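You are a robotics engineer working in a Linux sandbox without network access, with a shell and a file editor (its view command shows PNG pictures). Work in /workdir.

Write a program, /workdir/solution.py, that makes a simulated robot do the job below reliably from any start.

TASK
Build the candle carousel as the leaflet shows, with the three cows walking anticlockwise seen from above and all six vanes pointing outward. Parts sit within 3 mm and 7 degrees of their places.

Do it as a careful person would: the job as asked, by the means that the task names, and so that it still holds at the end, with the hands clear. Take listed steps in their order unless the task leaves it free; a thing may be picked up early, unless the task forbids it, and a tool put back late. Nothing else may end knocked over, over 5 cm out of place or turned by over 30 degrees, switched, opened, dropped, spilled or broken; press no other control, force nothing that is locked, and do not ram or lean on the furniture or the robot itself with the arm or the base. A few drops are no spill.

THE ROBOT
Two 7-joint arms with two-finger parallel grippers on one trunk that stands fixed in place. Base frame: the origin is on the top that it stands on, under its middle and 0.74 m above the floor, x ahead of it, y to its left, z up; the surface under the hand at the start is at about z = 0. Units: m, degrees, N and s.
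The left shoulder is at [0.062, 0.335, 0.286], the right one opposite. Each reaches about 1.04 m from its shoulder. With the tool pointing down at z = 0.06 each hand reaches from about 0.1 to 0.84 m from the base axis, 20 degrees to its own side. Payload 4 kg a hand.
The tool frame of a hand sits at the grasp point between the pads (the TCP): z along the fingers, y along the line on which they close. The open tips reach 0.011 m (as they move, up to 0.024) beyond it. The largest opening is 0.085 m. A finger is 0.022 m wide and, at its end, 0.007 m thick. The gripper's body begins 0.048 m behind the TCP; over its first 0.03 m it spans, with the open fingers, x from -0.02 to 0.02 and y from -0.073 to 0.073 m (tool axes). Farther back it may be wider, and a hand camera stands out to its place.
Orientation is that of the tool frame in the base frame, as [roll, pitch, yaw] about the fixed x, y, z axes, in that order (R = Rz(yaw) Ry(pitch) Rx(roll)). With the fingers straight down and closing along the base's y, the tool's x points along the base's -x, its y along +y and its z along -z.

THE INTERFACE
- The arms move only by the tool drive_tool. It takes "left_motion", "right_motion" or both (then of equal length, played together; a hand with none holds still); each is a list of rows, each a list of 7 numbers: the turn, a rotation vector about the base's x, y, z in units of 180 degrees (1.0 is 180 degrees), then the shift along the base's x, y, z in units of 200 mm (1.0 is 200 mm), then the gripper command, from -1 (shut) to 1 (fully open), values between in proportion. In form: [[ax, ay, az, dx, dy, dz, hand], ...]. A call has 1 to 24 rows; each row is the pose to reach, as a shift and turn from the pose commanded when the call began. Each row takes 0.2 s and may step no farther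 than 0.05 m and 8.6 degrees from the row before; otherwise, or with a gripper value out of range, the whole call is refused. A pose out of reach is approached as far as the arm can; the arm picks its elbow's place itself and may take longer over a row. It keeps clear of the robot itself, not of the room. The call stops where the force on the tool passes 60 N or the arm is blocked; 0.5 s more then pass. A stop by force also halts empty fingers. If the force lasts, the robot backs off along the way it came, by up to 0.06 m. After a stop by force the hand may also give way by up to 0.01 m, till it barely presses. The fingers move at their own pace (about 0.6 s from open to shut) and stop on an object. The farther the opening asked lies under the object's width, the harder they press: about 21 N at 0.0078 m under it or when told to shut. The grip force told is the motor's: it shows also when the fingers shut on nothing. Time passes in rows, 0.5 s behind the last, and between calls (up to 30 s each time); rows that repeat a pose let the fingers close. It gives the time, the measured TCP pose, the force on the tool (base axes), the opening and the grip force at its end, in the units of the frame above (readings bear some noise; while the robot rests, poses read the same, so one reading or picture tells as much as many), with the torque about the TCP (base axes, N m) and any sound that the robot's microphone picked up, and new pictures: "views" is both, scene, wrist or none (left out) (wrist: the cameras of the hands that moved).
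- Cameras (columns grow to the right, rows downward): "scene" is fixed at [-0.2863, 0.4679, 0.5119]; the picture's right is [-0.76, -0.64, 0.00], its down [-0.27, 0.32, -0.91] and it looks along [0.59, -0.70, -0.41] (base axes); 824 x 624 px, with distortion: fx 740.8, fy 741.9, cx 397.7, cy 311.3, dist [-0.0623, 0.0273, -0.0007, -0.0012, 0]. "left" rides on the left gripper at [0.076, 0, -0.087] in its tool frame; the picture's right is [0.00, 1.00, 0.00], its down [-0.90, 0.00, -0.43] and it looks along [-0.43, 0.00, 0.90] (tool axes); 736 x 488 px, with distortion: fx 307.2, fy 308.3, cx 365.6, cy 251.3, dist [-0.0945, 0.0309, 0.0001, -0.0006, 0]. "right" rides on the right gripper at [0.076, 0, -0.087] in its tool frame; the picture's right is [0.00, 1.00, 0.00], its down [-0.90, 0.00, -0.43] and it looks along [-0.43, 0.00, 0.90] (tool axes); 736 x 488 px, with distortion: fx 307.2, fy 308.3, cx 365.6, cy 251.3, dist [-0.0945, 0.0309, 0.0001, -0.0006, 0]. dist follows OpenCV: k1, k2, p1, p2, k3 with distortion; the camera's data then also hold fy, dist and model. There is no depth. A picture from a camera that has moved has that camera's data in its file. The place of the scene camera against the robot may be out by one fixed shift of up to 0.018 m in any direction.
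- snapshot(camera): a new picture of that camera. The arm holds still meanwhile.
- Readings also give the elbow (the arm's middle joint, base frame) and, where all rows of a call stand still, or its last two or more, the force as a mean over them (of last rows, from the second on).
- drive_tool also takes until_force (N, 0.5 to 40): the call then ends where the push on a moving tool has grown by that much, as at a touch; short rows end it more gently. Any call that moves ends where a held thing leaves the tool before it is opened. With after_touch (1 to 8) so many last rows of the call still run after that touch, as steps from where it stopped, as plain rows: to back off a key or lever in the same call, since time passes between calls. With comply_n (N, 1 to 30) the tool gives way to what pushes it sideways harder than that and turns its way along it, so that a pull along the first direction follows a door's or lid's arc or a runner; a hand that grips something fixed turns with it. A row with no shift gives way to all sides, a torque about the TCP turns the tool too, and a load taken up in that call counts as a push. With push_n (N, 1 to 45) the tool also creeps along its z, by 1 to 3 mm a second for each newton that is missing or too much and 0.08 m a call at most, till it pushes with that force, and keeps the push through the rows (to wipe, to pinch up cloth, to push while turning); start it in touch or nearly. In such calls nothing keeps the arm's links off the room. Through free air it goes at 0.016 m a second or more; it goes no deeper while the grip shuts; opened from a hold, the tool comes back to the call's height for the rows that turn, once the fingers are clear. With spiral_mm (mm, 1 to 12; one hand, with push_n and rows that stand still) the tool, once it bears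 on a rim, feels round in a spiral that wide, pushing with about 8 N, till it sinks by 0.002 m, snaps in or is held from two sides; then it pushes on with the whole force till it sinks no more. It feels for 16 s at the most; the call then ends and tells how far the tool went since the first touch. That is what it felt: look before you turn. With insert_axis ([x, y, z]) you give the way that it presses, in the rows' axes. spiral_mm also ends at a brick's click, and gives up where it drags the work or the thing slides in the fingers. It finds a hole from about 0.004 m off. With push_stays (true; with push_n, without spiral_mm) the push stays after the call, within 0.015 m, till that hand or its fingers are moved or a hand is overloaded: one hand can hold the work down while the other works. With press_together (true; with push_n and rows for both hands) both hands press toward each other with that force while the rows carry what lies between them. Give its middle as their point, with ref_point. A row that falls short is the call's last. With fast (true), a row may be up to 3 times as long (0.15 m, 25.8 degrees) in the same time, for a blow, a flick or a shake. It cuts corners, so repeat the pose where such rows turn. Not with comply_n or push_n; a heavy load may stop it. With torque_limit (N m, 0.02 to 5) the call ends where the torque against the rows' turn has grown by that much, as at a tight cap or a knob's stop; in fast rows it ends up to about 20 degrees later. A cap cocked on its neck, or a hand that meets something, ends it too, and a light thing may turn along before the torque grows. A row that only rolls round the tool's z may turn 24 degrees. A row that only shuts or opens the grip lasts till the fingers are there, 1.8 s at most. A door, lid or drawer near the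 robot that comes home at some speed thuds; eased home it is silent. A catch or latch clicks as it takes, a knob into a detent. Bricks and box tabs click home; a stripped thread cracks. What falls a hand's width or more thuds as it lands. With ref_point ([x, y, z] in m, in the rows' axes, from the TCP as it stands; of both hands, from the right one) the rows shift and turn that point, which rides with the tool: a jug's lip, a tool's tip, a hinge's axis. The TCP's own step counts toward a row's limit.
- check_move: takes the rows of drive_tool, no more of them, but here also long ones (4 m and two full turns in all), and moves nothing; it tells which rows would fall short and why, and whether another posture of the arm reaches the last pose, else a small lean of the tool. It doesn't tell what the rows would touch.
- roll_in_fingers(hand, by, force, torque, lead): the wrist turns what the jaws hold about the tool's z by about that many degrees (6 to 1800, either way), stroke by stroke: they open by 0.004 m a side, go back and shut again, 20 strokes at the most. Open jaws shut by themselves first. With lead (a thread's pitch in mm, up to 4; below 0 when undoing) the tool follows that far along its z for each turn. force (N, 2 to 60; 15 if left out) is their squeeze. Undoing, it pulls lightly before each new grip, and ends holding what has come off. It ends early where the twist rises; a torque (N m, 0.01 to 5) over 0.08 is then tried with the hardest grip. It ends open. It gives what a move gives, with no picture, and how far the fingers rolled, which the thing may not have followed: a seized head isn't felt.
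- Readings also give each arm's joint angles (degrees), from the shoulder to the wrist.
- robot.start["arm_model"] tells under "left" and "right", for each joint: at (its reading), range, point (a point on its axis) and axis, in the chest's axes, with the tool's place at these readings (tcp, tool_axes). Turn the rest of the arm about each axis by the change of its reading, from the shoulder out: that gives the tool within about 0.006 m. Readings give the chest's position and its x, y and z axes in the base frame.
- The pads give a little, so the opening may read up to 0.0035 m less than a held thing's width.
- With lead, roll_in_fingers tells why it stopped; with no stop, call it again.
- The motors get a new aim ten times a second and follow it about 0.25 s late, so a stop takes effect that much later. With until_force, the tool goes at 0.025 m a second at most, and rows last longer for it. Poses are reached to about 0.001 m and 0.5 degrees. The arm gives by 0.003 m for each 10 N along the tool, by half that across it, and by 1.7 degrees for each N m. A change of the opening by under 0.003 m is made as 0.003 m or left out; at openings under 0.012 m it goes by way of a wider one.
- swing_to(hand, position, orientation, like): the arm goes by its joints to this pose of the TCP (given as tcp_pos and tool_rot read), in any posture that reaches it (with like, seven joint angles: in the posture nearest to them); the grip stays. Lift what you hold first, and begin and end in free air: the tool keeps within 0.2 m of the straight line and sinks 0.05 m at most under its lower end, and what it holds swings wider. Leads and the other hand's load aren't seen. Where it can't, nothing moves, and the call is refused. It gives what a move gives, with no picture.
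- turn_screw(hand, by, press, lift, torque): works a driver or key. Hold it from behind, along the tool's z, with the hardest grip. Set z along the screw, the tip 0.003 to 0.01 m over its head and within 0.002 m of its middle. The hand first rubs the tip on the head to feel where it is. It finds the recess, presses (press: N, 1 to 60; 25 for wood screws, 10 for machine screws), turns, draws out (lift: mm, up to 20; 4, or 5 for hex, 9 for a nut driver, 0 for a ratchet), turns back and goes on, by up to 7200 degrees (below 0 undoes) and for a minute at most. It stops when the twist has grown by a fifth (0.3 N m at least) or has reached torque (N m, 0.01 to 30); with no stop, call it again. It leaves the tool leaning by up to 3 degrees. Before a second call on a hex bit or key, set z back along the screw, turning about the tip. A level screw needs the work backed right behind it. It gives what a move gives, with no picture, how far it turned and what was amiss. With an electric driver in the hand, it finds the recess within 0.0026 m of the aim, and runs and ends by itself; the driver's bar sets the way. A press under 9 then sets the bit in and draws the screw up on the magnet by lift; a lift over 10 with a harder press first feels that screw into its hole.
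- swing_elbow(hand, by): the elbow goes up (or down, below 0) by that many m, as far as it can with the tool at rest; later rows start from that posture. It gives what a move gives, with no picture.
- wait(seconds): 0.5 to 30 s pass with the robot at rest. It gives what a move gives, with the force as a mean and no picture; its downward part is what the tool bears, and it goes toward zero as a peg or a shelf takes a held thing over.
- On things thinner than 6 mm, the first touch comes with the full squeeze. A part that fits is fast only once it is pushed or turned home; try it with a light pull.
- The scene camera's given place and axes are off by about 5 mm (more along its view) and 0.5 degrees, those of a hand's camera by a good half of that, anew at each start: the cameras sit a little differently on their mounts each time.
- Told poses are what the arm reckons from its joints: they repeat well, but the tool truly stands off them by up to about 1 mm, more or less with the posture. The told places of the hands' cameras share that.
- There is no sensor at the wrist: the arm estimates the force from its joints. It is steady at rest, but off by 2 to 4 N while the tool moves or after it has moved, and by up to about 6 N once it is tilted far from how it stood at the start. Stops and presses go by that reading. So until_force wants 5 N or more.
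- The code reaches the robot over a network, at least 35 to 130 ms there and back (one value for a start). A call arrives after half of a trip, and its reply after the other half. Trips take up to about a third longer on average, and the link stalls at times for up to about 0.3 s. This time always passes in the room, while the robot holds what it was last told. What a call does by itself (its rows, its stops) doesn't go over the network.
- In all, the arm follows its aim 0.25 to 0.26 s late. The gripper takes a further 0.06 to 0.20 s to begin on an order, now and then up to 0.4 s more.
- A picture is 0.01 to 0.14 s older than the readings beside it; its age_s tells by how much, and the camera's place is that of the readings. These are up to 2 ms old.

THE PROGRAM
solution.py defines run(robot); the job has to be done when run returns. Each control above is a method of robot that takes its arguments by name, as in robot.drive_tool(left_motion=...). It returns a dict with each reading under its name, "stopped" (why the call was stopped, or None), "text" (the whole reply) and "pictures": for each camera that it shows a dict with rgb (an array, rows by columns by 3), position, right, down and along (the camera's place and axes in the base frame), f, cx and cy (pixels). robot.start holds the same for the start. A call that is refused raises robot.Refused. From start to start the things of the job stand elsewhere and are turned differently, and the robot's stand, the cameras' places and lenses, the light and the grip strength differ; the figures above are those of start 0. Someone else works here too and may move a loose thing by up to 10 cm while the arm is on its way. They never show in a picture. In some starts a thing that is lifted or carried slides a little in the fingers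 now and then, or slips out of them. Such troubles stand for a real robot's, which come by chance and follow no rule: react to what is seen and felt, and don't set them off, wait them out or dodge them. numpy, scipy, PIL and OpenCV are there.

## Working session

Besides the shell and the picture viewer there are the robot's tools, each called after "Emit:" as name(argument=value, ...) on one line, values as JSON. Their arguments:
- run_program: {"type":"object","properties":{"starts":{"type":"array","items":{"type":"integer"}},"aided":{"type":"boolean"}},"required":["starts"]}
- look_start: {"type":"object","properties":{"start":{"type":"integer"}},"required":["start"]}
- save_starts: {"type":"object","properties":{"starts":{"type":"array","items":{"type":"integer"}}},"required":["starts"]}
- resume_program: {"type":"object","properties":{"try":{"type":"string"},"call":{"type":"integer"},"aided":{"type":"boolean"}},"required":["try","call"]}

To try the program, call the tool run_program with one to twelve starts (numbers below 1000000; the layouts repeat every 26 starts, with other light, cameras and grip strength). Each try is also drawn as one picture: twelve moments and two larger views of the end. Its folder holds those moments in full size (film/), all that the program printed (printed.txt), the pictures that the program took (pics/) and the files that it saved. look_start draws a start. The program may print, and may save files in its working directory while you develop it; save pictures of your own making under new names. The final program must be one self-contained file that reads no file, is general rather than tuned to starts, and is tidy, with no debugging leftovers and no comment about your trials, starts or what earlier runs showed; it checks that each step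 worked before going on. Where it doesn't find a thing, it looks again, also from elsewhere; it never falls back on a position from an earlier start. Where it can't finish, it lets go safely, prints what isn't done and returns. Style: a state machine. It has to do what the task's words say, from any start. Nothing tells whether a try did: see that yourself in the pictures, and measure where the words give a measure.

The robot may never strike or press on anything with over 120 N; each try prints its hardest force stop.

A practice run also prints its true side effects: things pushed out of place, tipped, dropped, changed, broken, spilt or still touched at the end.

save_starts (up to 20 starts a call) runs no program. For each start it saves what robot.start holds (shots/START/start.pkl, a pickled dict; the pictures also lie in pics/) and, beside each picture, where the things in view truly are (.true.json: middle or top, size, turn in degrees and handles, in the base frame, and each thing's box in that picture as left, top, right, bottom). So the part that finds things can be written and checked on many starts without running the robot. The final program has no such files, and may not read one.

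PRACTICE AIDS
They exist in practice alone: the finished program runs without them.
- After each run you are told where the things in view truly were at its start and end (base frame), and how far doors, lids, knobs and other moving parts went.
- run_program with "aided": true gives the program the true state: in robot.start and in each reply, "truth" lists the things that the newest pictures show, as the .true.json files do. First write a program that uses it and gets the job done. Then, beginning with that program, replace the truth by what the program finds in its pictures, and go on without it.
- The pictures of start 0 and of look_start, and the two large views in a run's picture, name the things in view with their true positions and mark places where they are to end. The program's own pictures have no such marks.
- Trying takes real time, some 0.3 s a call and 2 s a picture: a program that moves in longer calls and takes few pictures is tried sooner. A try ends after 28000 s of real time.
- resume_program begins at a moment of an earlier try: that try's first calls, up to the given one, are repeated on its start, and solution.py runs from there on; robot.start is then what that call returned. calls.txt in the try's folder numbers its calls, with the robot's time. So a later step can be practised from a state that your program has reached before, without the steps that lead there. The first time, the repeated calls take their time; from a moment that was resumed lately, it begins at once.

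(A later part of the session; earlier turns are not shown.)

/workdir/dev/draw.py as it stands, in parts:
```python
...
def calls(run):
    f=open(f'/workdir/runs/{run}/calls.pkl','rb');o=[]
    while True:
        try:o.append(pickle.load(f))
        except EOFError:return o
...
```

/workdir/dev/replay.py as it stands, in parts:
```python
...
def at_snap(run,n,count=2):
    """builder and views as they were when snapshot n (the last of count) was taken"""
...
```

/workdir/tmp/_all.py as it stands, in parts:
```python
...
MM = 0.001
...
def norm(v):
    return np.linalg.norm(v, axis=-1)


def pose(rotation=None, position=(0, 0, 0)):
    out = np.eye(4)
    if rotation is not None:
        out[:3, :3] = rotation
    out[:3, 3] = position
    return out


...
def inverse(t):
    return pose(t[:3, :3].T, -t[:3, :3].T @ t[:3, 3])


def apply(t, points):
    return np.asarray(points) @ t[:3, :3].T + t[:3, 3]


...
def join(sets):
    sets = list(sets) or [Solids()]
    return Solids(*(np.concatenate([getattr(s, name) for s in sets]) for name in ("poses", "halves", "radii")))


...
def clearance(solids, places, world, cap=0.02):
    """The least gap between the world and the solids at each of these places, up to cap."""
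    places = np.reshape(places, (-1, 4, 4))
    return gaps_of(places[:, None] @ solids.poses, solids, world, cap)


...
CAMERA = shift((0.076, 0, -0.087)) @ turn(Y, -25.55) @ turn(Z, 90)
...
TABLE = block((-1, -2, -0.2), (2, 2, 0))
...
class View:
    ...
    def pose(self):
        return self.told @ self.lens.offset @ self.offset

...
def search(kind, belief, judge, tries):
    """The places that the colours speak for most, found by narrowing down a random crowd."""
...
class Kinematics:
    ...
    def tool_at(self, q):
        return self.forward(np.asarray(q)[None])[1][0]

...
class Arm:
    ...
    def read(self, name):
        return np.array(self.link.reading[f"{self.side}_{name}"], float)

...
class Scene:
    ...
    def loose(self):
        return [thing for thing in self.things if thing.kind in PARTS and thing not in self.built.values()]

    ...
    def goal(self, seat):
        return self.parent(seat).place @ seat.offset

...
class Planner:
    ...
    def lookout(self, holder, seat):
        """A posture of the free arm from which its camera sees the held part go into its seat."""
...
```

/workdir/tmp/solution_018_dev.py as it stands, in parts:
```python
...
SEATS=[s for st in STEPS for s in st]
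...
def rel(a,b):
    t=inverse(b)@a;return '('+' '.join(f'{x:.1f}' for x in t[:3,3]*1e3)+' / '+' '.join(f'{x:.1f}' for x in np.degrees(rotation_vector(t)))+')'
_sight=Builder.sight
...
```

```bash
cd /workdir && export OPENBLAS_NUM_THREADS=1 && cat > tmp/t_sight2.py <<'EOF'
exec(open('/workdir/dev/replay.py').read())
import re
cases=[]
for f in sorted(glob.glob('/workdir/runs/01[78]_start*/log.txt')):
    L=open(f).read().splitlines()
    for i,l in enumerate(L):
        m=re.search(r'^\[(\d+) .*sight (\w+) \(.*?\) (.*)',l)
        if m:
            sc=[(float(a),float(b)) for a,b in re.findall(r's([\d.]+)/c(-?[\d.]+)',m[3])]
            cases.append((f.split('/')[3],int(m[1]),m[2],max(s for s,c in sc),sc,'LAY_DOWN' in ''.join(L[i-8:i]) and 'PICK' not in L[i-1]))
for run,n,name,s,sc,lay in [c for c in cases if c[3]<.7][int(sys.argv[1])::2]:
    b,(v,)=at_snap(run,n,1);tool=v.told@inverse(CAMERA)
    part=min((p for p in b.scene.loose() if p.kind.name==name),key=lambda p:norm(p.middle-apply(tool,.07*Z)));t=time.time();was=part.place
    class H: look=staticmethod(lambda:v)
    _in[0]=[]
    try: _sight(b,H,part,*((10,3*MM) if lay else (3,1.5*MM)));r='ok'
    except Trouble as e: r='FAIL'
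    print(run[2:],n,name,'lay' if lay else '',r,*_in[0],rel(part.place,was),'up',part.place[2,:3],f'gap {clearance(part.kind.solids,part.place,TABLE)[0]*1e3:.1f} {time.time()-t:.1f}s',flush=True)
EOF
(timeout 550 python3 tmp/t_sight2.py 0 > tmp/s0.txt 2>&1 & timeout 550 python3 tmp/t_sight2.py 1 > tmp/s1.txt 2>&1; wait); cat tmp/s0.txt tmp/s1.txt | cut -c1-220
```

```text
7_start26 352 cow  FAIL s0.38/c-0.95 s0.38/c-0.95 s0.38/c-0.34 (0.0 0.0 0.0 / 0.0 0.0 0.0) up [-0.01  1.   -0.04] gap -0.0 1.3s
7_start32 520 candle  ok s0.67/c0.59 s0.62/c0.68 (0.1 0.9 -0.5 / -0.2 -0.6 -0.3) up [ 0.01 -0.01  1.  ] gap 11.0 0.3s
7_start35 73 vane lay ok s0.46/c0.82 s0.48/c0.74 s0.53/c0.81 s0.86/c0.97 (-0.8 2.5 -4.1 / -74.3 -4.6 -3.7) up [ 0.1  -0.96  0.25] gap 0.2 1.2s
7_start37 253 cow  ok s0.69/c0.71 s0.53/c0.28 s0.69/c0.71 (-0.3 1.2 -0.1 / 3.3 0.0 -0.1) up [0.01 0.02 1.  ] gap -0.3 0.9s
7_start47 74 vane lay ok s0.66/c0.95 s0.49/c0.72 s0.51/c0.65 s0.73/c0.95 (-0.6 9.6 -0.4 / -47.3 0.7 -6.3) up [ 0.08 -0.96  0.27] gap 0.4 1.1s
7_start49 296 cow  ok s0.68/c0.52 s0.59/c0.23 s0.68/c0.52 (0.3 -0.9 2.1 / -0.0 0.2 0.2) up [ 0.08 -0.   -1.  ] gap -0.4 0.9s
8_start65 73 vane lay ok s0.51/c0.92 s0.59/c0.84 s0.60/c0.85 s0.88/c0.98 (1.2 1.1 -2.7 / -62.4 -1.9 0.4) up [ 0.01 -0.9   0.44] gap 0.4 1.1s
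8_start65 755 vane  ok s0.41/c0.54 s0.40/c0.65 s0.41/c0.67 s0.76/c0.95 (2.2 -3.9 0.2 / -74.3 -3.6 -7.5) up [ 0.   -0.89  0.45] gap 0.2 1.2s
8_start66 1204 vane  ok s0.46/c0.42 s0.49/c0.41 s0.47/c0.40 s0.71/c0.97 (1.1 8.7 9.6 / 40.6 -3.5 -1.6) up [ 0.01  0.3  -0.95] gap 0.5 1.2s
8_start69 810 vane  ok s0.33/c0.76 s0.51/c0.79 s0.43/c0.93 s0.89/c0.97 (-0.2 6.5 5.1 / 78.2 -7.0 16.6) up [ 0.09 -0.96  0.26] gap 0.5 1.0s
8_start69 871 vane  ok s0.49/c0.39 s0.48/c0.50 s0.47/c0.55 s0.83/c0.95 (-2.5 -4.9 6.3 / -79.7 15.8 3.2) up [ 0.09 -0.96  0.25] gap 0.8 1.3s
8_start69 987 vane  ok s0.51/c0.46 s0.53/c0.53 s0.51/c0.55 s0.88/c0.95 (-3.3 -5.0 4.4 / -74.8 15.0 2.2) up [ 0.08 -0.96  0.25] gap 1.0 0.9s
8_start70 645 vane  ok s0.61/c0.69 s0.61/c0.74 s0.61/c0.72 s0.77/c0.77 (2.2 -0.9 -7.0 / -165.0 2.0 -25.8) up [-0.    0.3  -0.95] gap 0.1 1.1s
8_start72 290 cow  ok s0.69/c0.80 s0.68/c0.65 s0.67/c0.88 (-2.6 -0.2 2.4 / -0.0 1.9 -0.3) up [ 0.18 -0.04  0.98] gap 1.1 0.8s
7_start32 415 pillar  ok s0.54/c0.75 (-4.1 2.1 0.5 / 0.6 1.2 0.2) up [-0.02  0.01  1.  ] gap 12.9 0.7s
7_start34 363 candle  ok s0.66/c0.61 s0.61/c0.74 (1.1 0.3 -0.0 / -0.3 -0.8 0.1) up [ 0.01 -0.01  1.  ] gap 11.5 0.3s
7_start36 73 vane lay ok s0.53/c0.66 s0.51/c0.87 s0.46/c0.73 s0.78/c0.87 (1.2 -5.3 -3.9 / -74.8 -11.6 6.8) up [ 0.08 -0.96  0.25] gap 1.5 1.2s
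7_start37 262 cow  ok s0.56/c-0.37 s0.52/c-0.52 s0.70/c0.56 (8.1 -0.9 3.6 / -0.9 68.4 1.5) up [-0.93  0.02  0.38] gap -2.3 1.1s
7_start49 72 vane lay ok s0.51/c0.67 s0.48/c0.67 s0.50/c0.68 s0.87/c0.76 (-0.7 2.0 -3.7 / -75.7 -4.0 -2.9) up [ 0.09 -0.96  0.26] gap 0.1 1.0s
8_start55 1090 vane lay ok s0.53/c0.91 s0.43/c0.92 s0.48/c0.93 s0.75/c0.90 (2.5 0.0 -2.3 / 18.7 45.3 20.0) up [-0.22 -0.32  0.92] gap -0.2 1.1s
8_start65 94 vane lay ok s0.56/c0.53 s0.53/c0.67 s0.53/c0.77 s0.75/c0.95 (10.9 14.3 -21.7 / -73.5 -8.2 -26.8) up [-0.06 -0.77  0.64] gap 1.5 1.2s
8_start66 73 vane lay ok s0.44/c0.90 s0.45/c0.85 s0.52/c0.39 s0.74/c0.91 (0.9 -0.9 -5.1 / -74.5 -8.4 1.1) up [ 0.08 -0.96  0.26] gap 0.2 1.6s
8_start69 69 vane lay ok s0.56/c0.73 s0.57/c0.88 s0.53/c0.82 s0.80/c0.89 (1.4 -4.7 -5.5 / -74.6 -12.3 6.2) up [ 0.09 -0.96  0.25] gap 0.8 1.1s
8_start69 815 vane  ok s0.49/c0.27 s0.47/c0.40 s0.46/c0.41 s0.84/c0.93 (-1.6 -4.2 7.0 / -81.3 16.2 3.5) up [ 0.1  -0.96  0.25] gap 0.1 1.0s
8_start69 927 vane  ok s0.44/c0.37 s0.47/c0.40 s0.49/c0.56 s0.84/c0.94 (-2.9 -5.3 5.3 / -75.8 15.5 3.1) up [ 0.08 -0.96  0.25] gap 1.2 1.1s
8_start70 70 vane lay ok s0.67/c0.51 s0.62/c0.94 s0.64/c0.86 s0.68/c0.85 (6.6 1.8 -2.1 / 167.3 -9.1 58.4) up [-0.29 -0.5   0.82] gap 6.0 1.0s
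8_start72 72 vane lay ok s0.48/c0.82 s0.48/c0.79 s0.50/c0.81 s0.82/c0.96 (-0.4 2.2 -4.5 / -73.9 -5.0 -1.5) up [ 0.08 -0.96  0.26] gap -1.0 1.5s
```

```bash
cd /workdir && export OPENBLAS_NUM_THREADS=1 && cat > tmp/t_hub.py <<'EOF'
exec(open('/workdir/dev/replay.py').read())
import re
cases=[]
for f in sorted(glob.glob('/workdir/runs/018_start*/log.txt')):
    L=open(f).read().splitlines()
    for i,l in enumerate(L):
        if 'CARRY seat 9' in l and 'measure 2' in L[i+1]:
            cases.append((f.split('/')[3],int(L[i+1][1:].split()[0]),''.join(x for x in L[i:i+60] if 'ENTER hub' in x).count('rim')))
for run,n,rims in cases[int(sys.argv[1])::2]:
    b,vs=at_snap(run,n,2);seat=SEATS[9];c=b.scene.goal(seat)[:3,3]+.01*Z
    def d(eye):
        w=eye-c;return f'az {np.degrees(np.arctan2(w[1],w[0])):.0f} el {np.degrees(np.arcsin(w[2]/norm(w))):.0f} d {norm(w):.2f}'
    h=b.holder;t=time.time();q=b.planner.lookout(h,seat)
    print(run[4:],n,'rims',rims,'own',d(vs[0].pose[:3,3]),'| was',d(vs[1].pose[:3,3]),'| now',d(apply(h.other.kin.tool_at(q),CAMERA[:3,3])),f'{time.time()-t:.1f}s',flush=True)
EOF
(timeout 550 python3 tmp/t_hub.py 0 > tmp/h0.txt 2>&1 & timeout 550 python3 tmp/t_hub.py 1 > tmp/h1.txt 2>&1; wait); cat tmp/h0.txt tmp/h1.txt | cut -c1-220
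```

```text
start54 586 rims 0 own az -64 el 62 d 0.16 | was az -90 el 29 d 0.14 | now az -0 el 20 d 0.14 2.4s
start56 765 rims 0 own az -119 el 62 d 0.16 | was az -59 el 20 d 0.14 | now az -60 el 20 d 0.14 2.5s
start64 689 rims 0 own az -123 el 61 d 0.16 | was az -45 el 20 d 0.17 | now az -45 el 20 d 0.17 2.5s
start66 787 rims 10 own az 174 el 73 d 0.17 | was az 167 el 55 d 0.17 | now az 90 el 20 d 0.14 2.3s
start67 614 rims 0 own az -2 el 63 d 0.16 | was az -165 el 53 d 0.17 | now az 90 el 20 d 0.14 2.8s
start70 600 rims 0 own az -122 el 63 d 0.17 | was az -46 el 19 d 0.17 | now az -45 el 20 d 0.17 2.3s
start72 665 rims 10 own az 179 el 75 d 0.17 | was az 164 el 53 d 0.17 | now az 90 el 20 d 0.14 2.9s
start55 653 rims 0 own az 61 el 62 d 0.16 | was az -60 el 20 d 0.14 | now az -60 el 20 d 0.14 2.1s
start59 612 rims 0 own az 173 el 61 d 0.16 | was az 76 el 21 d 0.15 | now az 75 el 20 d 0.14 2.4s
start65 672 rims 0 own az -125 el 62 d 0.17 | was az -45 el 21 d 0.17 | now az -45 el 20 d 0.17 2.5s
start66 940 rims 0 own az 173 el 72 d 0.17 | was az 91 el 21 d 0.17 | now az 90 el 20 d 0.17 2.2s
start69 676 rims 0 own az -117 el 63 d 0.17 | was az 2 el 20 d 0.14 | now az -0 el 20 d 0.14 2.4s
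start71 653 rims 2 own az 180 el 62 d 0.16 | was az -1 el 55 d 0.17 | now az -90 el 20 d 0.14 3.3s
start72 824 rims 0 own az 179 el 73 d 0.17 | was az 89 el 19 d 0.14 | now az 90 el 20 d 0.14 2.4s
```

```bash
cd /workdir && cp -r src tmp/src_bak6 && cat src/h_arm.py src/k_hand.py
```

```text
# ------------------------------------------------------------------ one arm

class Trouble(Exception):
    """A step did not go as planned."""


SWIVELS = np.arange(-75, 76, 15)
JOINT_COST = np.array([1.0, 1.0, 0.7, 0.7, 0.4, 0.5, 0.25])
LONGEST_SWING = np.radians([50, 45, 60, 55, 90, 80, 130])


class Arm:
    """Postures, routes and moves of one arm, kept clear of the solids it is given."""

    def __init__(self, link, side):
        self.link, self.side = link, side
        start = link.reading
        chest = pose(np.array(start["chest axes"]).T, start["chest position"])
        self.kin = Kinematics(start["arm_model"][side], chest)
        p, axes = self.kin.points, self.kin.axes
        self.column = rod(p[0] * [1, 1, 0], p[1], 0.055) + rod(p[1] - 0.01 * Z, p[1], 0.075)
        self.columns = self.column + self.column.at(shift(-2 * p[0, 1] * Y))
        self.limbs = join([rod(p[1] + 0.05 * Z, p[3], 0.056),
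                           rod(p[3] - 0.028 * axes[3], p[3] + 0.028 * axes[3], 0.056),
                           rod(p[3], p[5], 0.049),
                           rod(p[5] - 0.025 * axes[5], p[5] + 0.025 * axes[5], 0.046),
                           rod(p[5], p[5] + 0.07 * Z, 0.052)])
        self.limb_links = [1, 2, 3, 4, 5]
        self.aim = self.tool
        self.opening = OPEN
        self.load = Solids()

    def read(self, name):
        return np.array(self.link.reading[f"{self.side}_{name}"], float)

    @property
    def tool(self):
        return pose(Rotation.from_euler("xyz", self.read("tool_rot"), degrees=True).as_matrix(), self.read("tcp_pos"))

    @property
    def joints(self):
        return np.radians(self.read("joint angles"))

    @property
    def width(self):
        return round(float(self.read("gripper_width")), 4)

    def hand(self, widest=OPEN):
        return hand_solids(min(max(self.width, self.opening), widest)) + self.load

    def moved(self):
        """Called after each move."""

    def solids(self, q=None, hand=None, margin=0.0):
        """The whole arm in a posture, as an obstacle for the other one."""
        links, tools = self.kin.forward((self.joints if q is None else q)[None])
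        limbs = Solids(links[0, self.limb_links] @ self.limbs.poses, self.limbs.halves, self.limbs.radii)
        return (self.column + limbs).grown(margin) + (self.hand() if hand is None else hand).at(tools[0])

    def limb_gaps(self, q, world, cap=0.05):
        """Clearance of the links from the world, and of the hand from the shoulders."""
        links, tools = self.kin.forward(q)
        gaps = gaps_of(links[:, self.limb_links] @ self.limbs.poses, self.limbs, world, cap)
        gaps = np.minimum(gaps, clearance(PALM, tools, self.columns, cap))
        upper_arm = np.linalg.inv(links[:, 1]) @ tools
        return np.minimum(gaps, clearance(PALM, upper_arm, self.limbs.only([0]), cap))

    def postures(self, target, world, near=None):
        """Postures that reach a pose with the links clear, and their costs, the best first."""
        q = self.kin.guesses(target, SWIVELS)
        q = q[self.kin.room(q) > 0.08]
        if len(q):
            q, reached = self.kin.solve(target, q, 3)
            q = q[reached & (self.kin.room(q) > 0.12)]
        if not len(q):
            return q, np.zeros(0)
        gaps = self.limb_gaps(q, world)
        elbow = self.kin.shoulder[2] + self.kin.upper * np.cos(q[:, 1])
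        cost = (0.25 * np.abs(q - (self.joints if near is None else near)) @ JOINT_COST
                + 30 * (0.05 - gaps) + 4 * np.maximum(0.45 - self.kin.room(q), 0)
                + 4 * np.maximum(0.58 - elbow, 0) + 3 * np.maximum(0.35 - np.abs(q[:, 5]), 0)
                + 3 * np.maximum(0.4 - q[:, 3], 0) + 0.6 * (q[:, 1] < 0))
        order = [i for i in np.argsort(cost) if gaps[i] > 0.015]
        return q[order], cost[order]

    def follow(self, q, targets, world):
        """The posture after straight moves through these poses, or None if a limit or solid is in the way."""
        here, trace = self.kin.tool_at(q), [q]
        for target in targets:
            distance, angle = difference(here, target)
            count = math.ceil(max(distance / 0.04, angle / 12, 1e-3))
            for k in range(1, count + 1):
                q, reached = self.kin.solve(between(here, target, k / count), q[None], 3)
                q = q[0]
                if not reached[0] or self.kin.room(q) < 0.07:
                    return None
                trace.append(q)
            here = target
        return q if self.limb_gaps(np.array(trace), world).min() > 0.012 else None

    def gaps_along(self, q, world, hand):
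        """How much room a posture leaves; the links are thicker than they need be, so theirs counts for more."""
        tools = self.kin.forward(q)[1]
        return np.minimum(self.limb_gaps(q, world, 0.02) + 0.01, clearance(hand, tools, world + self.column, 0.03))

    def route(self, goal, world, opening=OPEN, seed=0):
        """Postures to pass on a free way to the goal posture, with the fingers no wider than so, or None."""
        start, hand, random = self.joints, self.hand(opening), np.random.default_rng(seed)
        ends = np.array([start, goal])
        end_gaps = self.gaps_along(ends, world, hand)
        if end_gaps[1] < 0:
            return None
        end_gaps = np.minimum(end_gaps, 0.02) - np.clip(end_gaps / 2, MM, 4 * MM)

        def free(a, b):
            q = np.linspace(a, b, int(np.abs(b - a).max() / 0.035) + 2)
            away = np.abs(q[:, None] - ends).max(2)
            wanted = np.minimum(0.025, (end_gaps + 0.05 * away).min(1))
            return all((self.gaps_along(q[k::4], world, hand) > wanted[k::4]).all() for k in (2, 0, 1, 3) if k < len(q))

        if free(start, goal):
            return [goal]
        trees = [[(start, None)], [(goal, None)]]
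        for tree in trees:
            root = tree[0][0]
            tool = self.kin.tool_at(root)
            for way, step in itertools.product((unit(self.kin.shoulder * [0, 1, 0] - tool[:3, 3] + 0.4 * Z), -tool[:3, 2], Z), (0.05, 0.11, 0.2)):
                q, reached = self.kin.solve(shift(step * way) @ tool, root[None], 6)
                node = min(tree, key=lambda n: np.abs(n[0] - q[0]) @ JOINT_COST)
                if reached[0] and self.kin.room(q[0]) > 0.05 and free(node[0], q[0]):
                    tree.append((q[0], node))
        pairs = sorted(itertools.product(*trees), key=lambda pair: self.length(self.joined(*pair)))
        meeting = next((pair for pair in pairs[1:] if free(pair[0][0], pair[1][0])), None)
        for attempt in range(0 if meeting else 900):
            grow, other = trees[attempt % 2], trees[1 - attempt % 2]
            wish = start + random.random() * (goal - start) + random.normal(0, min(0.25 + attempt / 500, 0.9), 7)
            wish = np.clip(wish, *(self.kin.limits + [0.1, -0.1]).T)
            node = min(grow, key=lambda n: np.abs(n[0] - wish) @ JOINT_COST)
            step = node[0] + (wish - node[0]) * min(1, 0.6 / np.abs(wish - node[0]).max())
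            if free(node[0], step):
                grow.append((step, node))
                near = min(other, key=lambda n: np.abs(n[0] - step) @ JOINT_COST)
                if free(step, near[0]):
                    meeting = (near, grow[-1]) if attempt % 2 else (grow[-1], near)
                    break
        return meeting and self.shortened(self.shortened(self.joined(*meeting)[::-1], free)[::-1], free)[1:]

    @staticmethod
    def joined(first, second):
        """The postures from the root of one tree by way of two nodes to the root of the other."""
        def branch(node):
            return [node[0]] + (branch(node[1]) if node[1] else [])
        return branch(first)[::-1] + branch(second)

    @staticmethod
    def length(path):
        return norm(np.diff(path, axis=0) * JOINT_COST).sum()

    @staticmethod
    def shortened(path, free):
        """The path with its corners cut."""
        path = [q for a, b in zip(path, path[1:]) for q in np.linspace(a, b, 3, endpoint=False)] + path[-1:]
        kept, i = path[:1], 0
        while i < len(path) - 1:
            i = next(j for j in range(len(path) - 1, i, -1) if j <= i - i % 3 + 3 or free(path[i], path[j]))
            kept.append(path[i])
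        return kept

    def swing(self, q):
        """Go straight in joint space, in pieces so short that the arm has no call to seek a way of its own."""
        tools = self.kin.forward(np.linspace(self.joints, q, 9))[1][:, :3, 3]
        short = ((np.abs(q - self.joints) < LONGEST_SWING).all() and norm(tools - np.linspace(tools[0], tools[-1], 9)).max() < 0.1
                 and tools[:, 2].min() > min(tools[0, 2], tools[-1, 2]) - 0.025)
        target = self.kin.tool_at(q)
        if short:
            try:
                self.link.call("swing_to", hand=self.side, position=target[:3, 3].tolist(), like=np.degrees(q).tolist(),
                               orientation=Rotation.from_matrix(target[:3, :3]).as_euler("xyz", degrees=True).tolist())
            except Trouble:
                short = np.abs(q - self.joints).max() < 0.2
                if short:
                    self.slide(target)
        if not short:
            self.swing((self.joints + q) / 2)
            return self.swing(q)
        elbows = apply(self.kin.forward(q[None])[0][0, 2], self.kin.points[3]), self.read("elbow")
        astray = self.link.reading["stopped"] or difference(self.tool, target)[0] > 0.01 or math.dist(*elbows) > 0.04
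        self.aim = self.tool if astray else target
        self.moved()
        if astray:
            raise Trouble(f"the {self.side} arm did not get where it was sent")

    def travel(self, goal, world):
        path = next(filter(None, (self.route(goal, world, seed=seed) for seed in range(4))), None)
        if path is None:
            raise Trouble(f"the {self.side} arm has no free way")
        for q in path:
            self.swing(q)

    def drive(self, targets, **options):
        """One call that passes these poses, one to a row; tells why it stopped, if it did."""
        grip = 2 * self.opening / OPEN - 1
        rows = [[*(rotation_vector(t @ inverse(self.aim)) / np.pi).tolist(),
                 *((t[:3, 3] - self.aim[:3, 3]) / 0.2).tolist(), grip] for t in targets]
        stopped = self.link.call("drive_tool", **{self.side + "_motion": rows}, **options)["stopped"]
        self.aim = targets[-1]
        self.moved()
        if stopped or difference(self.tool, self.aim)[0] > 0.004:
            self.aim = self.tool
        return stopped

    def slide(self, target, pace=0.025, **options):
        """Move the tool straight to a pose, so many metres to a row."""
        start = self.aim
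        distance, angle = difference(start, target)
        count = math.ceil(max(distance / pace, angle / 6, 1e-3))
        rows = [between(start, target, k / count) for k in range(1, count + 1)]
        for i in range(0, count, 24):
            stopped = self.drive(rows[i:i + 24], **options)
            if stopped:
                return stopped
        return None

    def set_fingers(self, opening):
        self.opening = float(np.clip(opening, 0, OPEN))
        self.drive([self.aim] * 2)


class Link:
    """The robot's interface, with the newest readings kept."""

    def __init__(self, robot):
        self.robot, self.reading = robot, dict(robot.start)

    def call(self, name, **arguments):
        try:
            reply = getattr(self.robot, name)(**arguments)
        except self.robot.Refused as refusal:
            raise Trouble(f"{name} was refused: {refusal}") from None
        self.reading.update(reply)
        return reply


# ------------------------------------------------------------------ an arm with its camera and what it holds

PARKED = {"left": (-10, -18, 0, 80, 0, 105), "right": (-25, -20, -25, 76, 0, 105)}
CLEAR, EMPTY = 0.018, 0.6 * MM


def way_out(tool, direction, hand, world, least):
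    """The nearest pose in a direction, at least so far off, at which the hand is well clear of the world."""
    poses = np.array([shift(step * direction) @ tool for step in np.arange(least, 0.2, 0.01)])
    gaps = clearance(hand, poses, world, CLEAR)
    blocked = np.flatnonzero(gaps < min(gaps[0], MM) - 1e-4)
    return poses[gaps[:blocked[0] if len(blocked) else None].argmax()]


class Hand(Arm):
    def __init__(self, link, side, scene):
        super().__init__(link, side)
        self.scene, self.lens = scene, Lens(link.reading["pictures"][side])
        self.other = self.part = self.grasp = None

    def surroundings(self):
        return self.scene.solids(self.part, self.other.part) + self.other.solids(margin=0.01)

    def parked(self):
        return np.r_[np.radians(PARKED[self.side]), np.clip(self.joints[6], -2.5, 2.5)]

    def go(self, q, *unseen):
        if difference(self.kin.tool_at(q), self.tool)[0] > 0.01 or np.abs(q - self.joints).max() > 0.2:
            things = join([TABLE] + [thing.solids() for thing in self.scene.others(self.part, self.other.part)])
            if clearance(self.hand(), self.tool, things)[0] < -3 * MM:
                raise Trouble(f"the {self.side} hand is not clear of the things round it")
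            self.travel(q, join([self.surroundings(), *unseen]))

    def bring(self, q, opening, *unseen):
        """Take the empty hand somewhere, with the fingers no wider on the way than they have to be."""
        if opening < self.opening:
            self.set_fingers(opening)
        self.go(q, *unseen)
        if opening > self.opening:
            self.set_fingers(opening)

    def park(self, *unseen):
        self.go(self.parked(), *unseen)

    def moved(self):
        if self.part:
            self.part.place = self.tool @ inverse(self.grasp.tools[0])
            if not self.has(self.grasp):
                raise Trouble(f"the {self.part.kind.name} slipped in the {self.side} hand")

    def has(self, grasp):
        return self.width > EMPTY and abs(self.width - grasp.widths[0]) < 4 * MM

    def grip_again(self):
        """Let the fingers finish shutting on a part that has slipped; if it is gone, it has to be looked for."""
        part, grasp = self.part, self.grasp
        self.forget()
        self.set_fingers(0)
        if self.width > EMPTY:
            self.hold(part, grasp)
        else:
            self.scene.things.remove(part)

    def hold(self, part, grasp):
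        """Note how the part sits in the fingers now."""
        self.part, self.grasp = part, Grasps([inverse(part.place) @ self.tool], [self.width], *grasp.columns[2:])
        self.load = part.kind.solids.at(inverse(self.grasp.tools[0]))

    def belief(self, doubt):
        """How the held part may have moved: the pads let it slide and turn only between them."""
        pads = self.tool @ shift((tip_reach(self.width) - 5 * MM) * Z)
        return Belief(self.part.place, doubt * np.array([2, 6, 2]), doubt * MM * np.array([1.5, 0.7, 1.5]), pads)

    def forget(self):
        self.part, self.grasp, self.load = None, None, Solids()

    def shut(self, grasp):
        self.set_fingers(0)
        if not self.has(grasp):
            raise Trouble(f"the {self.side} hand shut to {self.width / MM:.0f} mm instead of {grasp.widths[0] / MM:.0f}")

    def let_go(self):
        opening = max(self.grasp.openings[0], self.width + 4 * MM)
        self.forget()
        self.set_fingers(opening)

    def reach(self, target, pace=0.005):
        """Move straight, feeling for anything in the way. A push that is gone at rest may be the arm's own friction."""
        before = self.read("wrist_force")
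        if self.slide(target, pace, until_force=8):
            if norm(self.read("wrist_force") - before) > 5 or self.slide(target, pace, until_force=8):
                raise Trouble(f"the {self.side} hand met something")

    def hop(self, target):
        """Go to a pose that is very near by way of one above it, since the joints stick over short ways."""
        if self.drive([shift(2.5 * MM * Z) @ target] * 2 + [target]):
            raise Trouble(f"the {self.side} hand was stopped")

    def lower(self, most, lag):
        """Go down in small steps till something bears the hand, so that it stays so far over its aim."""
        start = self.aim
        for depth in np.linspace(0, most, math.ceil(max(most, 0) / (1.3 * MM)) + 1)[1:]:
            if self.drive([shift(-depth * Z) @ start]):
                raise Trouble(f"the {self.side} hand was stopped")
            if self.tool[2, 3] - start[2, 3] + depth > lag:
                return

    def leave(self, direction, least):
        """Move straight till the hand is well clear of everything."""
        if self.slide(way_out(self.aim, direction, self.hand(), self.surroundings(), least), 0.012):
            raise Trouble(f"the {self.side} hand was stopped as it left")

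    def back_off(self):
        self.leave(-self.tool[:3, 2], STAND_OFF)

    def put_down(self):
        """Set what is held on whatever is under it."""
        self.slide(shift(-self.tool[2, 3] * Z) @ self.aim, 0.003, until_force=6)
        self.let_go()

    def look(self):
        picture = self.link.call("snapshot", camera=self.side)["pictures"][self.side]
        own = (finger_solids(self.width).grown(MM) + PALM.only([1])).at(self.tool)
        return View(self.lens, picture, own + self.other.solids(hand=hand_solids(self.other.width).grown(MM)))
```

```bash
cd /workdir && grep -h -B5 -A3 -E "TROUBLE.*(met something|no free way|did not get|shut to|slipped)" runs/018_start*/log.txt | cut -c1-230
```

```text
[1090 1586s 3554r] PICK left vane at [141.38 -57.22  19.49] up[-0.41 -0.37  0.83] cost 8.76 w10 o24 z[ 0.5   0.   -0.87] x[0.87 0.   0.5 ] tip[8.75 0.   1.92]
[1094 1603s 3567r]   sight vane (6.4 -6.7 -2.8 / -2.8 0.7 5.6) s0.66/c0.94 s0.69/c0.97 s0.75/c0.98
[1094 1603s 3567r] CHOOSE 
[1094 1603s 3597r] PICK left vane at [135.45 -60.05  15.25] up[-0.46 -0.36  0.81] cost 8.66 w10 o24 z[ 0.5   0.   -0.87] x[0.87 0.   0.5 ] tip[7.75 0.   3.65]
[1095 1603s 3605r]   sight vane (0.4 -0.1 -1.6 / -0.3 -0.3 -0.1) s0.66/c0.96 s0.73/c0.98 s0.74/c0.98
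[1098 1619s 3607r] TROUBLE the left hand shut to 0 mm instead of 10
[1098 1619s 3607r] RECOVER 
[1100 1622s 3609r] SURVEY 
[1152 1737s 3746r] CHOOSE 
--
[183 343s 769r] CHOOSE 
[183 343s 818r] PICK right cow at [ 307.9  -235.23    6.22] up[ 0.01  1.   -0.04] cost 7.19 w35 o41 z[ 0.   -0.97 -0.26] x[ 0.    0.26 -0.97] tip[-3.3   1.33 -5.49]
[189 368s 849r]   sight cow (0.1 0.8 0.0 / -0.1 0.6 1.4) s0.81/c0.91 s0.58/c0.33
[191 372s 853r]   STOPPED drive_tool stopped in row 10 (right hand): the force on the tool changed by as much as was asked; the commanded pose now lies on the row's line, as far along as the tool got  
[192 373s 855r]   STOPPED drive_tool stopped in row 2 (right hand): the force on the tool changed by as much as was asked; the commanded pose now lies on the row's line, as far along as the tool got  
[192 373s 855r] TROUBLE the right hand met something
[192 373s 855r] RECOVER 
[193 374s 856r] SURVEY 
[244 497s 1034r] CHOOSE 
--
[969 1572s 3429r]   ENTER vane 0 [0. 0. 0.] IN (0.7 0.3 -0.3 / -0.1 -0.3 -0.1)
[969 1572s 3429r] RELEASE 
[973 1576s 3435r]   measure 2 vane (-0.0 0.0 0.2 / -1.7 5.3 1.0) s0.85/c0.71 parent (-0.4 0.1 -0.1 / -0.3 1.8 0.6) s0.91 | off (0.2 -0.2 0.6 / -1.5 3.2 0.2)
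[973 1576s 3435r] CHOOSE 
[973 1576s 3552r] PICK left vane at [432.9  164.04   6.83] up[-0.22 -0.31  0.92] cost 8.81 w10 o24 z[ 0.26  0.   -0.97] x[0.97 0.   0.26] tip[7.03 0.   3.35]
[973 1576s 3552r] TROUBLE the right arm has no free way
[973 1576s 3552r] RECOVER 
[973 1576s 3552r] SURVEY 
[1020 1709s 3681r] CHOOSE 
--
[255 493s 972r]   measure 2 cow (-0.2 -0.4 -0.3 / -0.7 0.2 -0.4) s0.76/c0.30 parent (-0.7 -0.5 -0.1 / 0.0 -0.1 -0.0) s0.92 | off (0.4 1.0 29.1 / -0.7 0.2 -0.5)
[256 496s 976r] INSERT 
[258 496s 981r]   measure 2 cow (-0.1 0.2 -0.1 / -0.3 -0.1 -0.0) s0.77/c0.07 parent (0.1 0.3 -0.1 / 0.1 -0.0 -0.1) s0.90 | off (-0.1 -0.0 17.1 / -0.4 -0.3 0.1)
[261 498s 988r]    fine 2 cow (-0.3 0.1 0.0 / 0.3 0.1 -0.0) s0.75/c0.00 parent (-0.0 0.1 -0.2 / -0.0 0.0 0.0) s0.90 | off (-0.1 0.3 12.9 / 0.5 -0.1 0.0)
[262 499s 991r]   STOPPED drive_tool stopped in row 1 (left hand): the held thing left the tool; the commanded pose is now the measured one  
[262 499s 991r] TROUBLE the cow slipped in the left hand
[262 499s 991r] RECOVER 
[264 502s 999r] SURVEY 
[320 626s 1202r] CHOOSE 
--
[634 919s 2276r] RELEASE 
[638 922s 2288r]   measure 2 hub (-0.2 0.1 -0.4 / 0.3 -0.0 0.0) s0.95/c0.88 parent (-0.2 0.2 -0.4 / 0.2 0.1 -0.0) s0.90 | off (0.1 -0.2 0.7 / -0.1 -0.1 0.1)
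[638 922s 2288r] CHOOSE 
[638 922s 2324r] PICK left vane at [ 125.35 -198.72   14.78] up[-0.29 -0.5   0.82] cost 1.80 w10 o24 z[ 0.  0. -1.] x[-1.  0.  0.] tip[6.25 0.   3.25]
[645 955s 2358r]   sight vane (-0.8 -1.5 3.5 / -0.5 5.7 -1.4) s0.61/c0.69 s0.61/c0.74 s0.61/c0.72
[648 961s 2364r] TROUBLE the left hand shut to 0 mm instead of 10
[648 961s 2364r] RECOVER 
[650 963s 2367r] SURVEY 
[704 1092s 2547r] CHOOSE 
--
[1087 1708s 3720r]   sight vane (-0.6 0.4 -1.4 / 0.2 -0.6 0.5) s0.88/c0.96 s0.67/c0.94 s0.66/c0.95
[1091 1716s 3725r] EXAMINE 
[1092 1716s 3726r]   measure 1 vane (0.0 0.2 -0.3 / 0.2 -0.0 -0.0) s0.85/c0.76
[1092 1716s 3763r] PASS_ON cost 8.62 w2 o16 z[-1.  0.  0.] x[-0.   -0.88 -0.47] tip[55.   0.  10.2]
[1094 1730s 3774r]   STOPPED swing_to stopped (left hand): the held thing left the tool; the commanded pose is now the measured one [51.152037676274105, 27.316958953538787, -53.59774044477068, 85.08075460969255, 33.43099112757468,
[1094 1730s 3774r] TROUBLE the vane slipped in the left hand
[1094 1730s 3774r] RECOVER 
[1096 1732s 3775r] SURVEY 
[1144 1834s 3879r] CHOOSE 
--
[317 662s 1312r]   measure 2 cow (0.9 0.4 0.1 / 1.4 -1.0 0.1) s0.65/c0.34
[320 666s 1326r]   measure 2 cow (-0.6 0.9 1.7 / 3.2 0.2 1.5) s0.71/c0.35
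[324 673s 1344r] EXAMINE 
[325 673s 1348r]   measure 1 cow (0.2 -0.2 -0.1 / 0.7 0.2 -0.0) s0.71/c0.41
[325 673s 1348r] CARRY seat 3 cost 0.90 w42 o56 z[ 0.01  0.25 -0.97] x[-0.   -0.97 -0.25] tip[ 1.67 -2.73 15.25]
[331 692s 1393r] TROUBLE the right arm did not get where it was sent
[331 692s 1393r] RECOVER 
[332 693s 1395r] EXAMINE 
[333 693s 1397r]   measure 1 cow (-0.9 0.7 0.0 / -0.0 -0.6 -0.1) s0.72/c0.22
```

```bash
cd /workdir && cat > tmp/t_c.py <<'EOF'
import pickle,sys,numpy as np
np.set_printoptions(precision=3,suppress=True,linewidth=200)
f=open(f'runs/{sys.argv[1]}/calls.pkl','rb');lo,hi=int(sys.argv[2]),int(sys.argv[3])
while True:
    try: n,name,k,r=pickle.load(f)
    except EOFError: break
    if lo<=n<=hi and name=='swing_to':
        s=k['hand'];print(n,s,'want',np.array(k['position']),np.round(k['like']),'got',np.array(r[s+'_tcp_pos']),np.round(r[s+'_joint angles']),r['stopped'],r['clock'])
    elif lo<=n<=hi: print(n,name,r['clock'])
EOF
python3 tmp/t_c.py 018_start72 325 337; sed -n '/^\[331 /,+14p' runs/018_start72/log.txt | cut -c1-200; cat src/g_kinematics.py
```

```text
[331 692s 1393r] TROUBLE the right arm did not get where it was sent
[331 692s 1393r] RECOVER 
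[332 693s 1395r] EXAMINE 
[333 693s 1397r]   measure 1 cow (-0.9 0.7 0.0 / -0.0 -0.6 -0.1) s0.72/c0.22
[333 693s 1397r] CARRY seat 3 cost 0.71 w42 o56 z[-0.    0.25 -0.97] x[-0.   -0.97 -0.25] tip[ 2.7  -3.3  15.11]
[339 704s 1422r]   measure 2 cow (-0.4 -0.2 -0.3 / -0.7 0.1 -0.1) s0.73/c0.40 parent (-0.4 0.2 -0.3 / 0.1 -0.0 -0.0) s0.91 | off (0.5 -0.3 29.0 / -0.9 -0.1 0.0)
[340 706s 1425r] INSERT 
[342 706s 1430r]   measure 2 cow (-0.2 -0.4 0.3 / -0.3 -0.1 -0.2) s0.74/c0.40 parent (-0.1 -0.0 0.1 / 0.0 -0.0 0.1) s0.92 | off (-0.1 -0.7 16.8 / -0.3 -0.2 -0.4)
[345 708s 1437r]    fine 2 cow (0.0 0.3 -0.0 / 0.2 0.3 0.1) s0.71/c0.00 parent (0.1 0.1 0.1 / 0.0 -0.0 -0.1) s0.91 | off (0.4 0.5 13.2 / 0.2 0.4 0.3)
[348 710s 1443r]    fine 2 cow (0.1 -0.0 -0.0 / 0.4 -0.2 0.1) s0.74/c0.00 parent (-0.3 0.1 -0.0 / 0.0 -0.0 -0.1) s0.91 | off (-0.3 0.1 13.3 / 0.5 0.2 0.5)
[361 721s 1472r]   ENTER cow 0 [0. 0. 0.] IN (0.1 -0.2 0.4 / 0.6 0.3 0.6)
[361 721s 1472r] RELEASE 
[365 725s 1482r]   measure 2 cow (-0.1 -0.1 0.2 / -1.0 -0.6 -0.0) s0.68/c0.52 parent (-0.2 -0.3 0.2 / -0.1 0.1 0.6) s0.92 | off (-0.4 0.1 0.4 / -0.3 -0.4 -0.0)
[365 725s 1482r] CHOOSE 
[365 725s 1492r] PICK right pillar at [ 432.41 -307.37   81.84] up[ 0. -0.  1.] cost 0.78 w18 o32 z[ 0.  0. -1.] x[-0.87 -0.5   0.  ] tip[ 0.  0. 95.]


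# ------------------------------------------------------------------ kinematics

def spin(axis, angles):
    """Rotation matrices about one axis for many angles."""
    k = np.cross(np.eye(3), axis)
    a = np.asarray(angles)[..., None, None]
    return np.eye(3) + np.sin(a) * k + (1 - np.cos(a)) * (k @ k)


class Kinematics:
    """One arm, with joint angles in radians and poses in the base frame."""

    def __init__(self, model, chest):
        self.limits = np.radians(model["range"])
        self.points = apply(chest, model["point"])
        self.axes = unit(np.array(model["axis"]) @ chest[:3, :3].T)
        self.tool = chest @ frame(model["tool_axes"][2], np.array(model["tool_axes"][0]), model["tcp"])
        links, tools = self.forward(-np.radians(model["at"])[None])
        self.points = np.array([apply(t, p) for t, p in zip(links[0], self.points)])
        self.axes = np.array([t[:3, :3] @ a for t, a in zip(links[0], self.axes)])
        self.tool = tools[0]
        self.shoulder = self.points[1]
        self.upper = norm(self.points[3] - self.points[1])
        self.fore = norm(self.points[5] - self.points[3])
        self.hand = norm(self.tool[:3, 3] - self.points[5])
        self.senses = np.sign(self.axes.sum(1))

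    def forward(self, q):
        """How each link has moved from the stretched-up posture, and the tool's pose."""
        steps = np.zeros((len(q), 7, 4, 4))
        steps[..., 3, 3] = 1
        for j in range(7):
            r = spin(self.axes[j], q[:, j])
            steps[:, j, :3, :3] = r
            steps[:, j, :3, 3] = self.points[j] - r @ self.points[j]
            if j:
                steps[:, j] = steps[:, j - 1] @ steps[:, j]
        return steps, steps[:, 6] @ self.tool

    def tool_at(self, q):
        return self.forward(np.asarray(q)[None])[1][0]

    def room(self, q):
        """How far the joints are from their limits at the least."""
        return np.minimum(q - self.limits[:, 0], self.limits[:, 1] - q).min(-1)

    def guesses(self, target, swivels):
        """Closed-form postures that leave out the small sideways offsets of the links."""
        reach = target[:3, 3] - self.hand * target[:3, 2] - self.shoulder
        d = norm(reach)
        bend = (d * d - self.upper ** 2 - self.fore ** 2) / (2 * self.upper * self.fore)
        if abs(bend) >= 1:
            return np.zeros((0, 7))
        u = reach / d
        v = unit(Z - u * u[2])
        along = (d * d + self.upper ** 2 - self.fore ** 2) / (2 * d)
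        a = np.radians(swivels)[:, None]
        elbow = along * u + math.sqrt(self.upper ** 2 - along ** 2) * (np.cos(a) * v + np.sin(a) * np.cross(u, v))
        q = np.zeros((len(elbow), 7))
        q[:, 0] = np.arctan2(elbow[:, 1], elbow[:, 0])
        q[:, 1] = np.arccos(np.clip(elbow[:, 2] / self.upper, -1, 1))
        r = spin(Z, q[:, 0]) @ spin(Y, q[:, 1])
        fore = np.einsum("nji,nj->ni", r, reach - elbow)
        q[:, 2] = np.arctan2(fore[:, 1], fore[:, 0])
        q[:, 3] = math.acos(bend)
        r = r @ spin(Z, q[:, 2]) @ spin(Y, q[:, 3])
        wrist = r.transpose(0, 2, 1) @ target[:3, :3] @ self.tool[:3, :3].T
        q[:, 4] = np.arctan2(wrist[:, 1, 2], wrist[:, 0, 2])
        q[:, 5] = np.arccos(np.clip(wrist[:, 2, 2], -1, 1))
        q[:, 6] = np.arctan2(wrist[:, 2, 1], -wrist[:, 2, 0])
        q = np.vstack([q, q * [1, -1, 1, 1, 1, 1, 1] + [np.pi, 0, np.pi, 0, 0, 0, 0]])
        q = np.vstack([q, q * [1, 1, 1, 1, 1, -1, 1] + [0, 0, 0, 0, np.pi, 0, np.pi]])
        return wrapped(q * self.senses, 2 * np.pi)

    def solve(self, target, q, rounds=4):
        """Bring each posture to the target by least joint motion; also tells which got there."""
        q = np.array(q, float)
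        for k in range(rounds + 1):
            links, tools = self.forward(q)
            miss = np.hstack([0.3 * rotation_vector(target[..., :3, :3] @ tools[:, :3, :3].transpose(0, 2, 1)),
                              target[..., :3, 3] - tools[:, :3, 3]])
            if k == rounds or np.abs(miss).max() < 2e-5:
                break
            axes = np.einsum("njab,jb->nja", links[..., :3, :3], self.axes)
            points = np.einsum("njab,jb->nja", links[..., :3, :3], self.points) + links[..., :3, 3]
            jacobian = np.concatenate([0.3 * axes, np.cross(axes, tools[:, None, :3, 3] - points)], 2)
            gram = jacobian.transpose(0, 2, 1) @ jacobian + 1e-5 * np.eye(6)
            q += np.clip((jacobian @ np.linalg.solve(gram, miss[..., None]))[..., 0], -0.4, 0.4)
        return q, norm(miss) < 5e-4Traceback (most recent call last):
  File "/workdir/tmp/t_c.py", line 9, in <module>
    elif lo<=n<=hi: print(n,name,r['clock'])
                                 ~^^^^^^^^^
KeyError: 'clock'
```

```bash
cd /workdir && sed -i "s/r\['clock'\]/r.get('clock')/g" tmp/t_c.py && python3 tmp/t_c.py 018_start72 325 337
```

```text
325 snapshot None
326 left want [0.345 0.263 0.334] [-12.  11.   1.  99. -24.  94. -47.] got [0.344 0.263 0.334] [-11.  11.   3.  99. -25.  94. -47.] None 676.0
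327 left want [0.274 0.366 0.532] [-10. -18.   0.  80.   0. 105. -47.] got [0.274 0.366 0.533] [-10. -18.   0.  80.   0. 105. -47.] None 678.1
328 right want [0.405 0.206 0.337] [  30.   46.  -12.  120.   43.  -84. -142.] got [0.405 0.206 0.337] [  27.   46.  -16.  120.   44.  -82. -141.] None 681.8
329 right want [0.463 0.188 0.354] [  30.   46.  -40.  124.   -9.  -84. -140.] got [0.463 0.188 0.354] [  29.   46.  -41.  124.   -9.  -84. -138.] None 685.2
330 right want [0.386 0.109 0.246] [  29.   46.  -68.  127.  -62.  -85. -136.] got [0.386 0.109 0.246] [  30.   43.  -64.  127.  -62.  -82. -138.] None 688.7
331 right want [ 0.188 -0.046  0.177] [  29.   45.  -95.  131. -114.  -85. -134.] got [ 0.188 -0.046  0.177] [  28.   39.  -90.  131. -116.  -78. -130.] None 692.2
332 drive_tool 693.3
333 snapshot None
334 right want [ 0.249 -0.084  0.099] [  15.   44.  -75.  135. -108.  -61. -139.] got [ 0.249 -0.084  0.1  ] [  14.   45.  -77.  134. -108.  -63. -139.] None 695.4
335 drive_tool 696.9
336 left want [0.398 0.2   0.326] [  5.   7. -14.  96.  -2.  75. -39.] got [0.399 0.2   0.325] [  4.   7. -15.  96.  -2.  75. -39.] None 701.3
337 left want [0.272 0.033 0.119] [ 19.  31. -29. 113.  -5.  45. -31.] got [0.271 0.033 0.119] [ 20.  31. -28. 113.  -5.  45. -30.] None 703.8
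```

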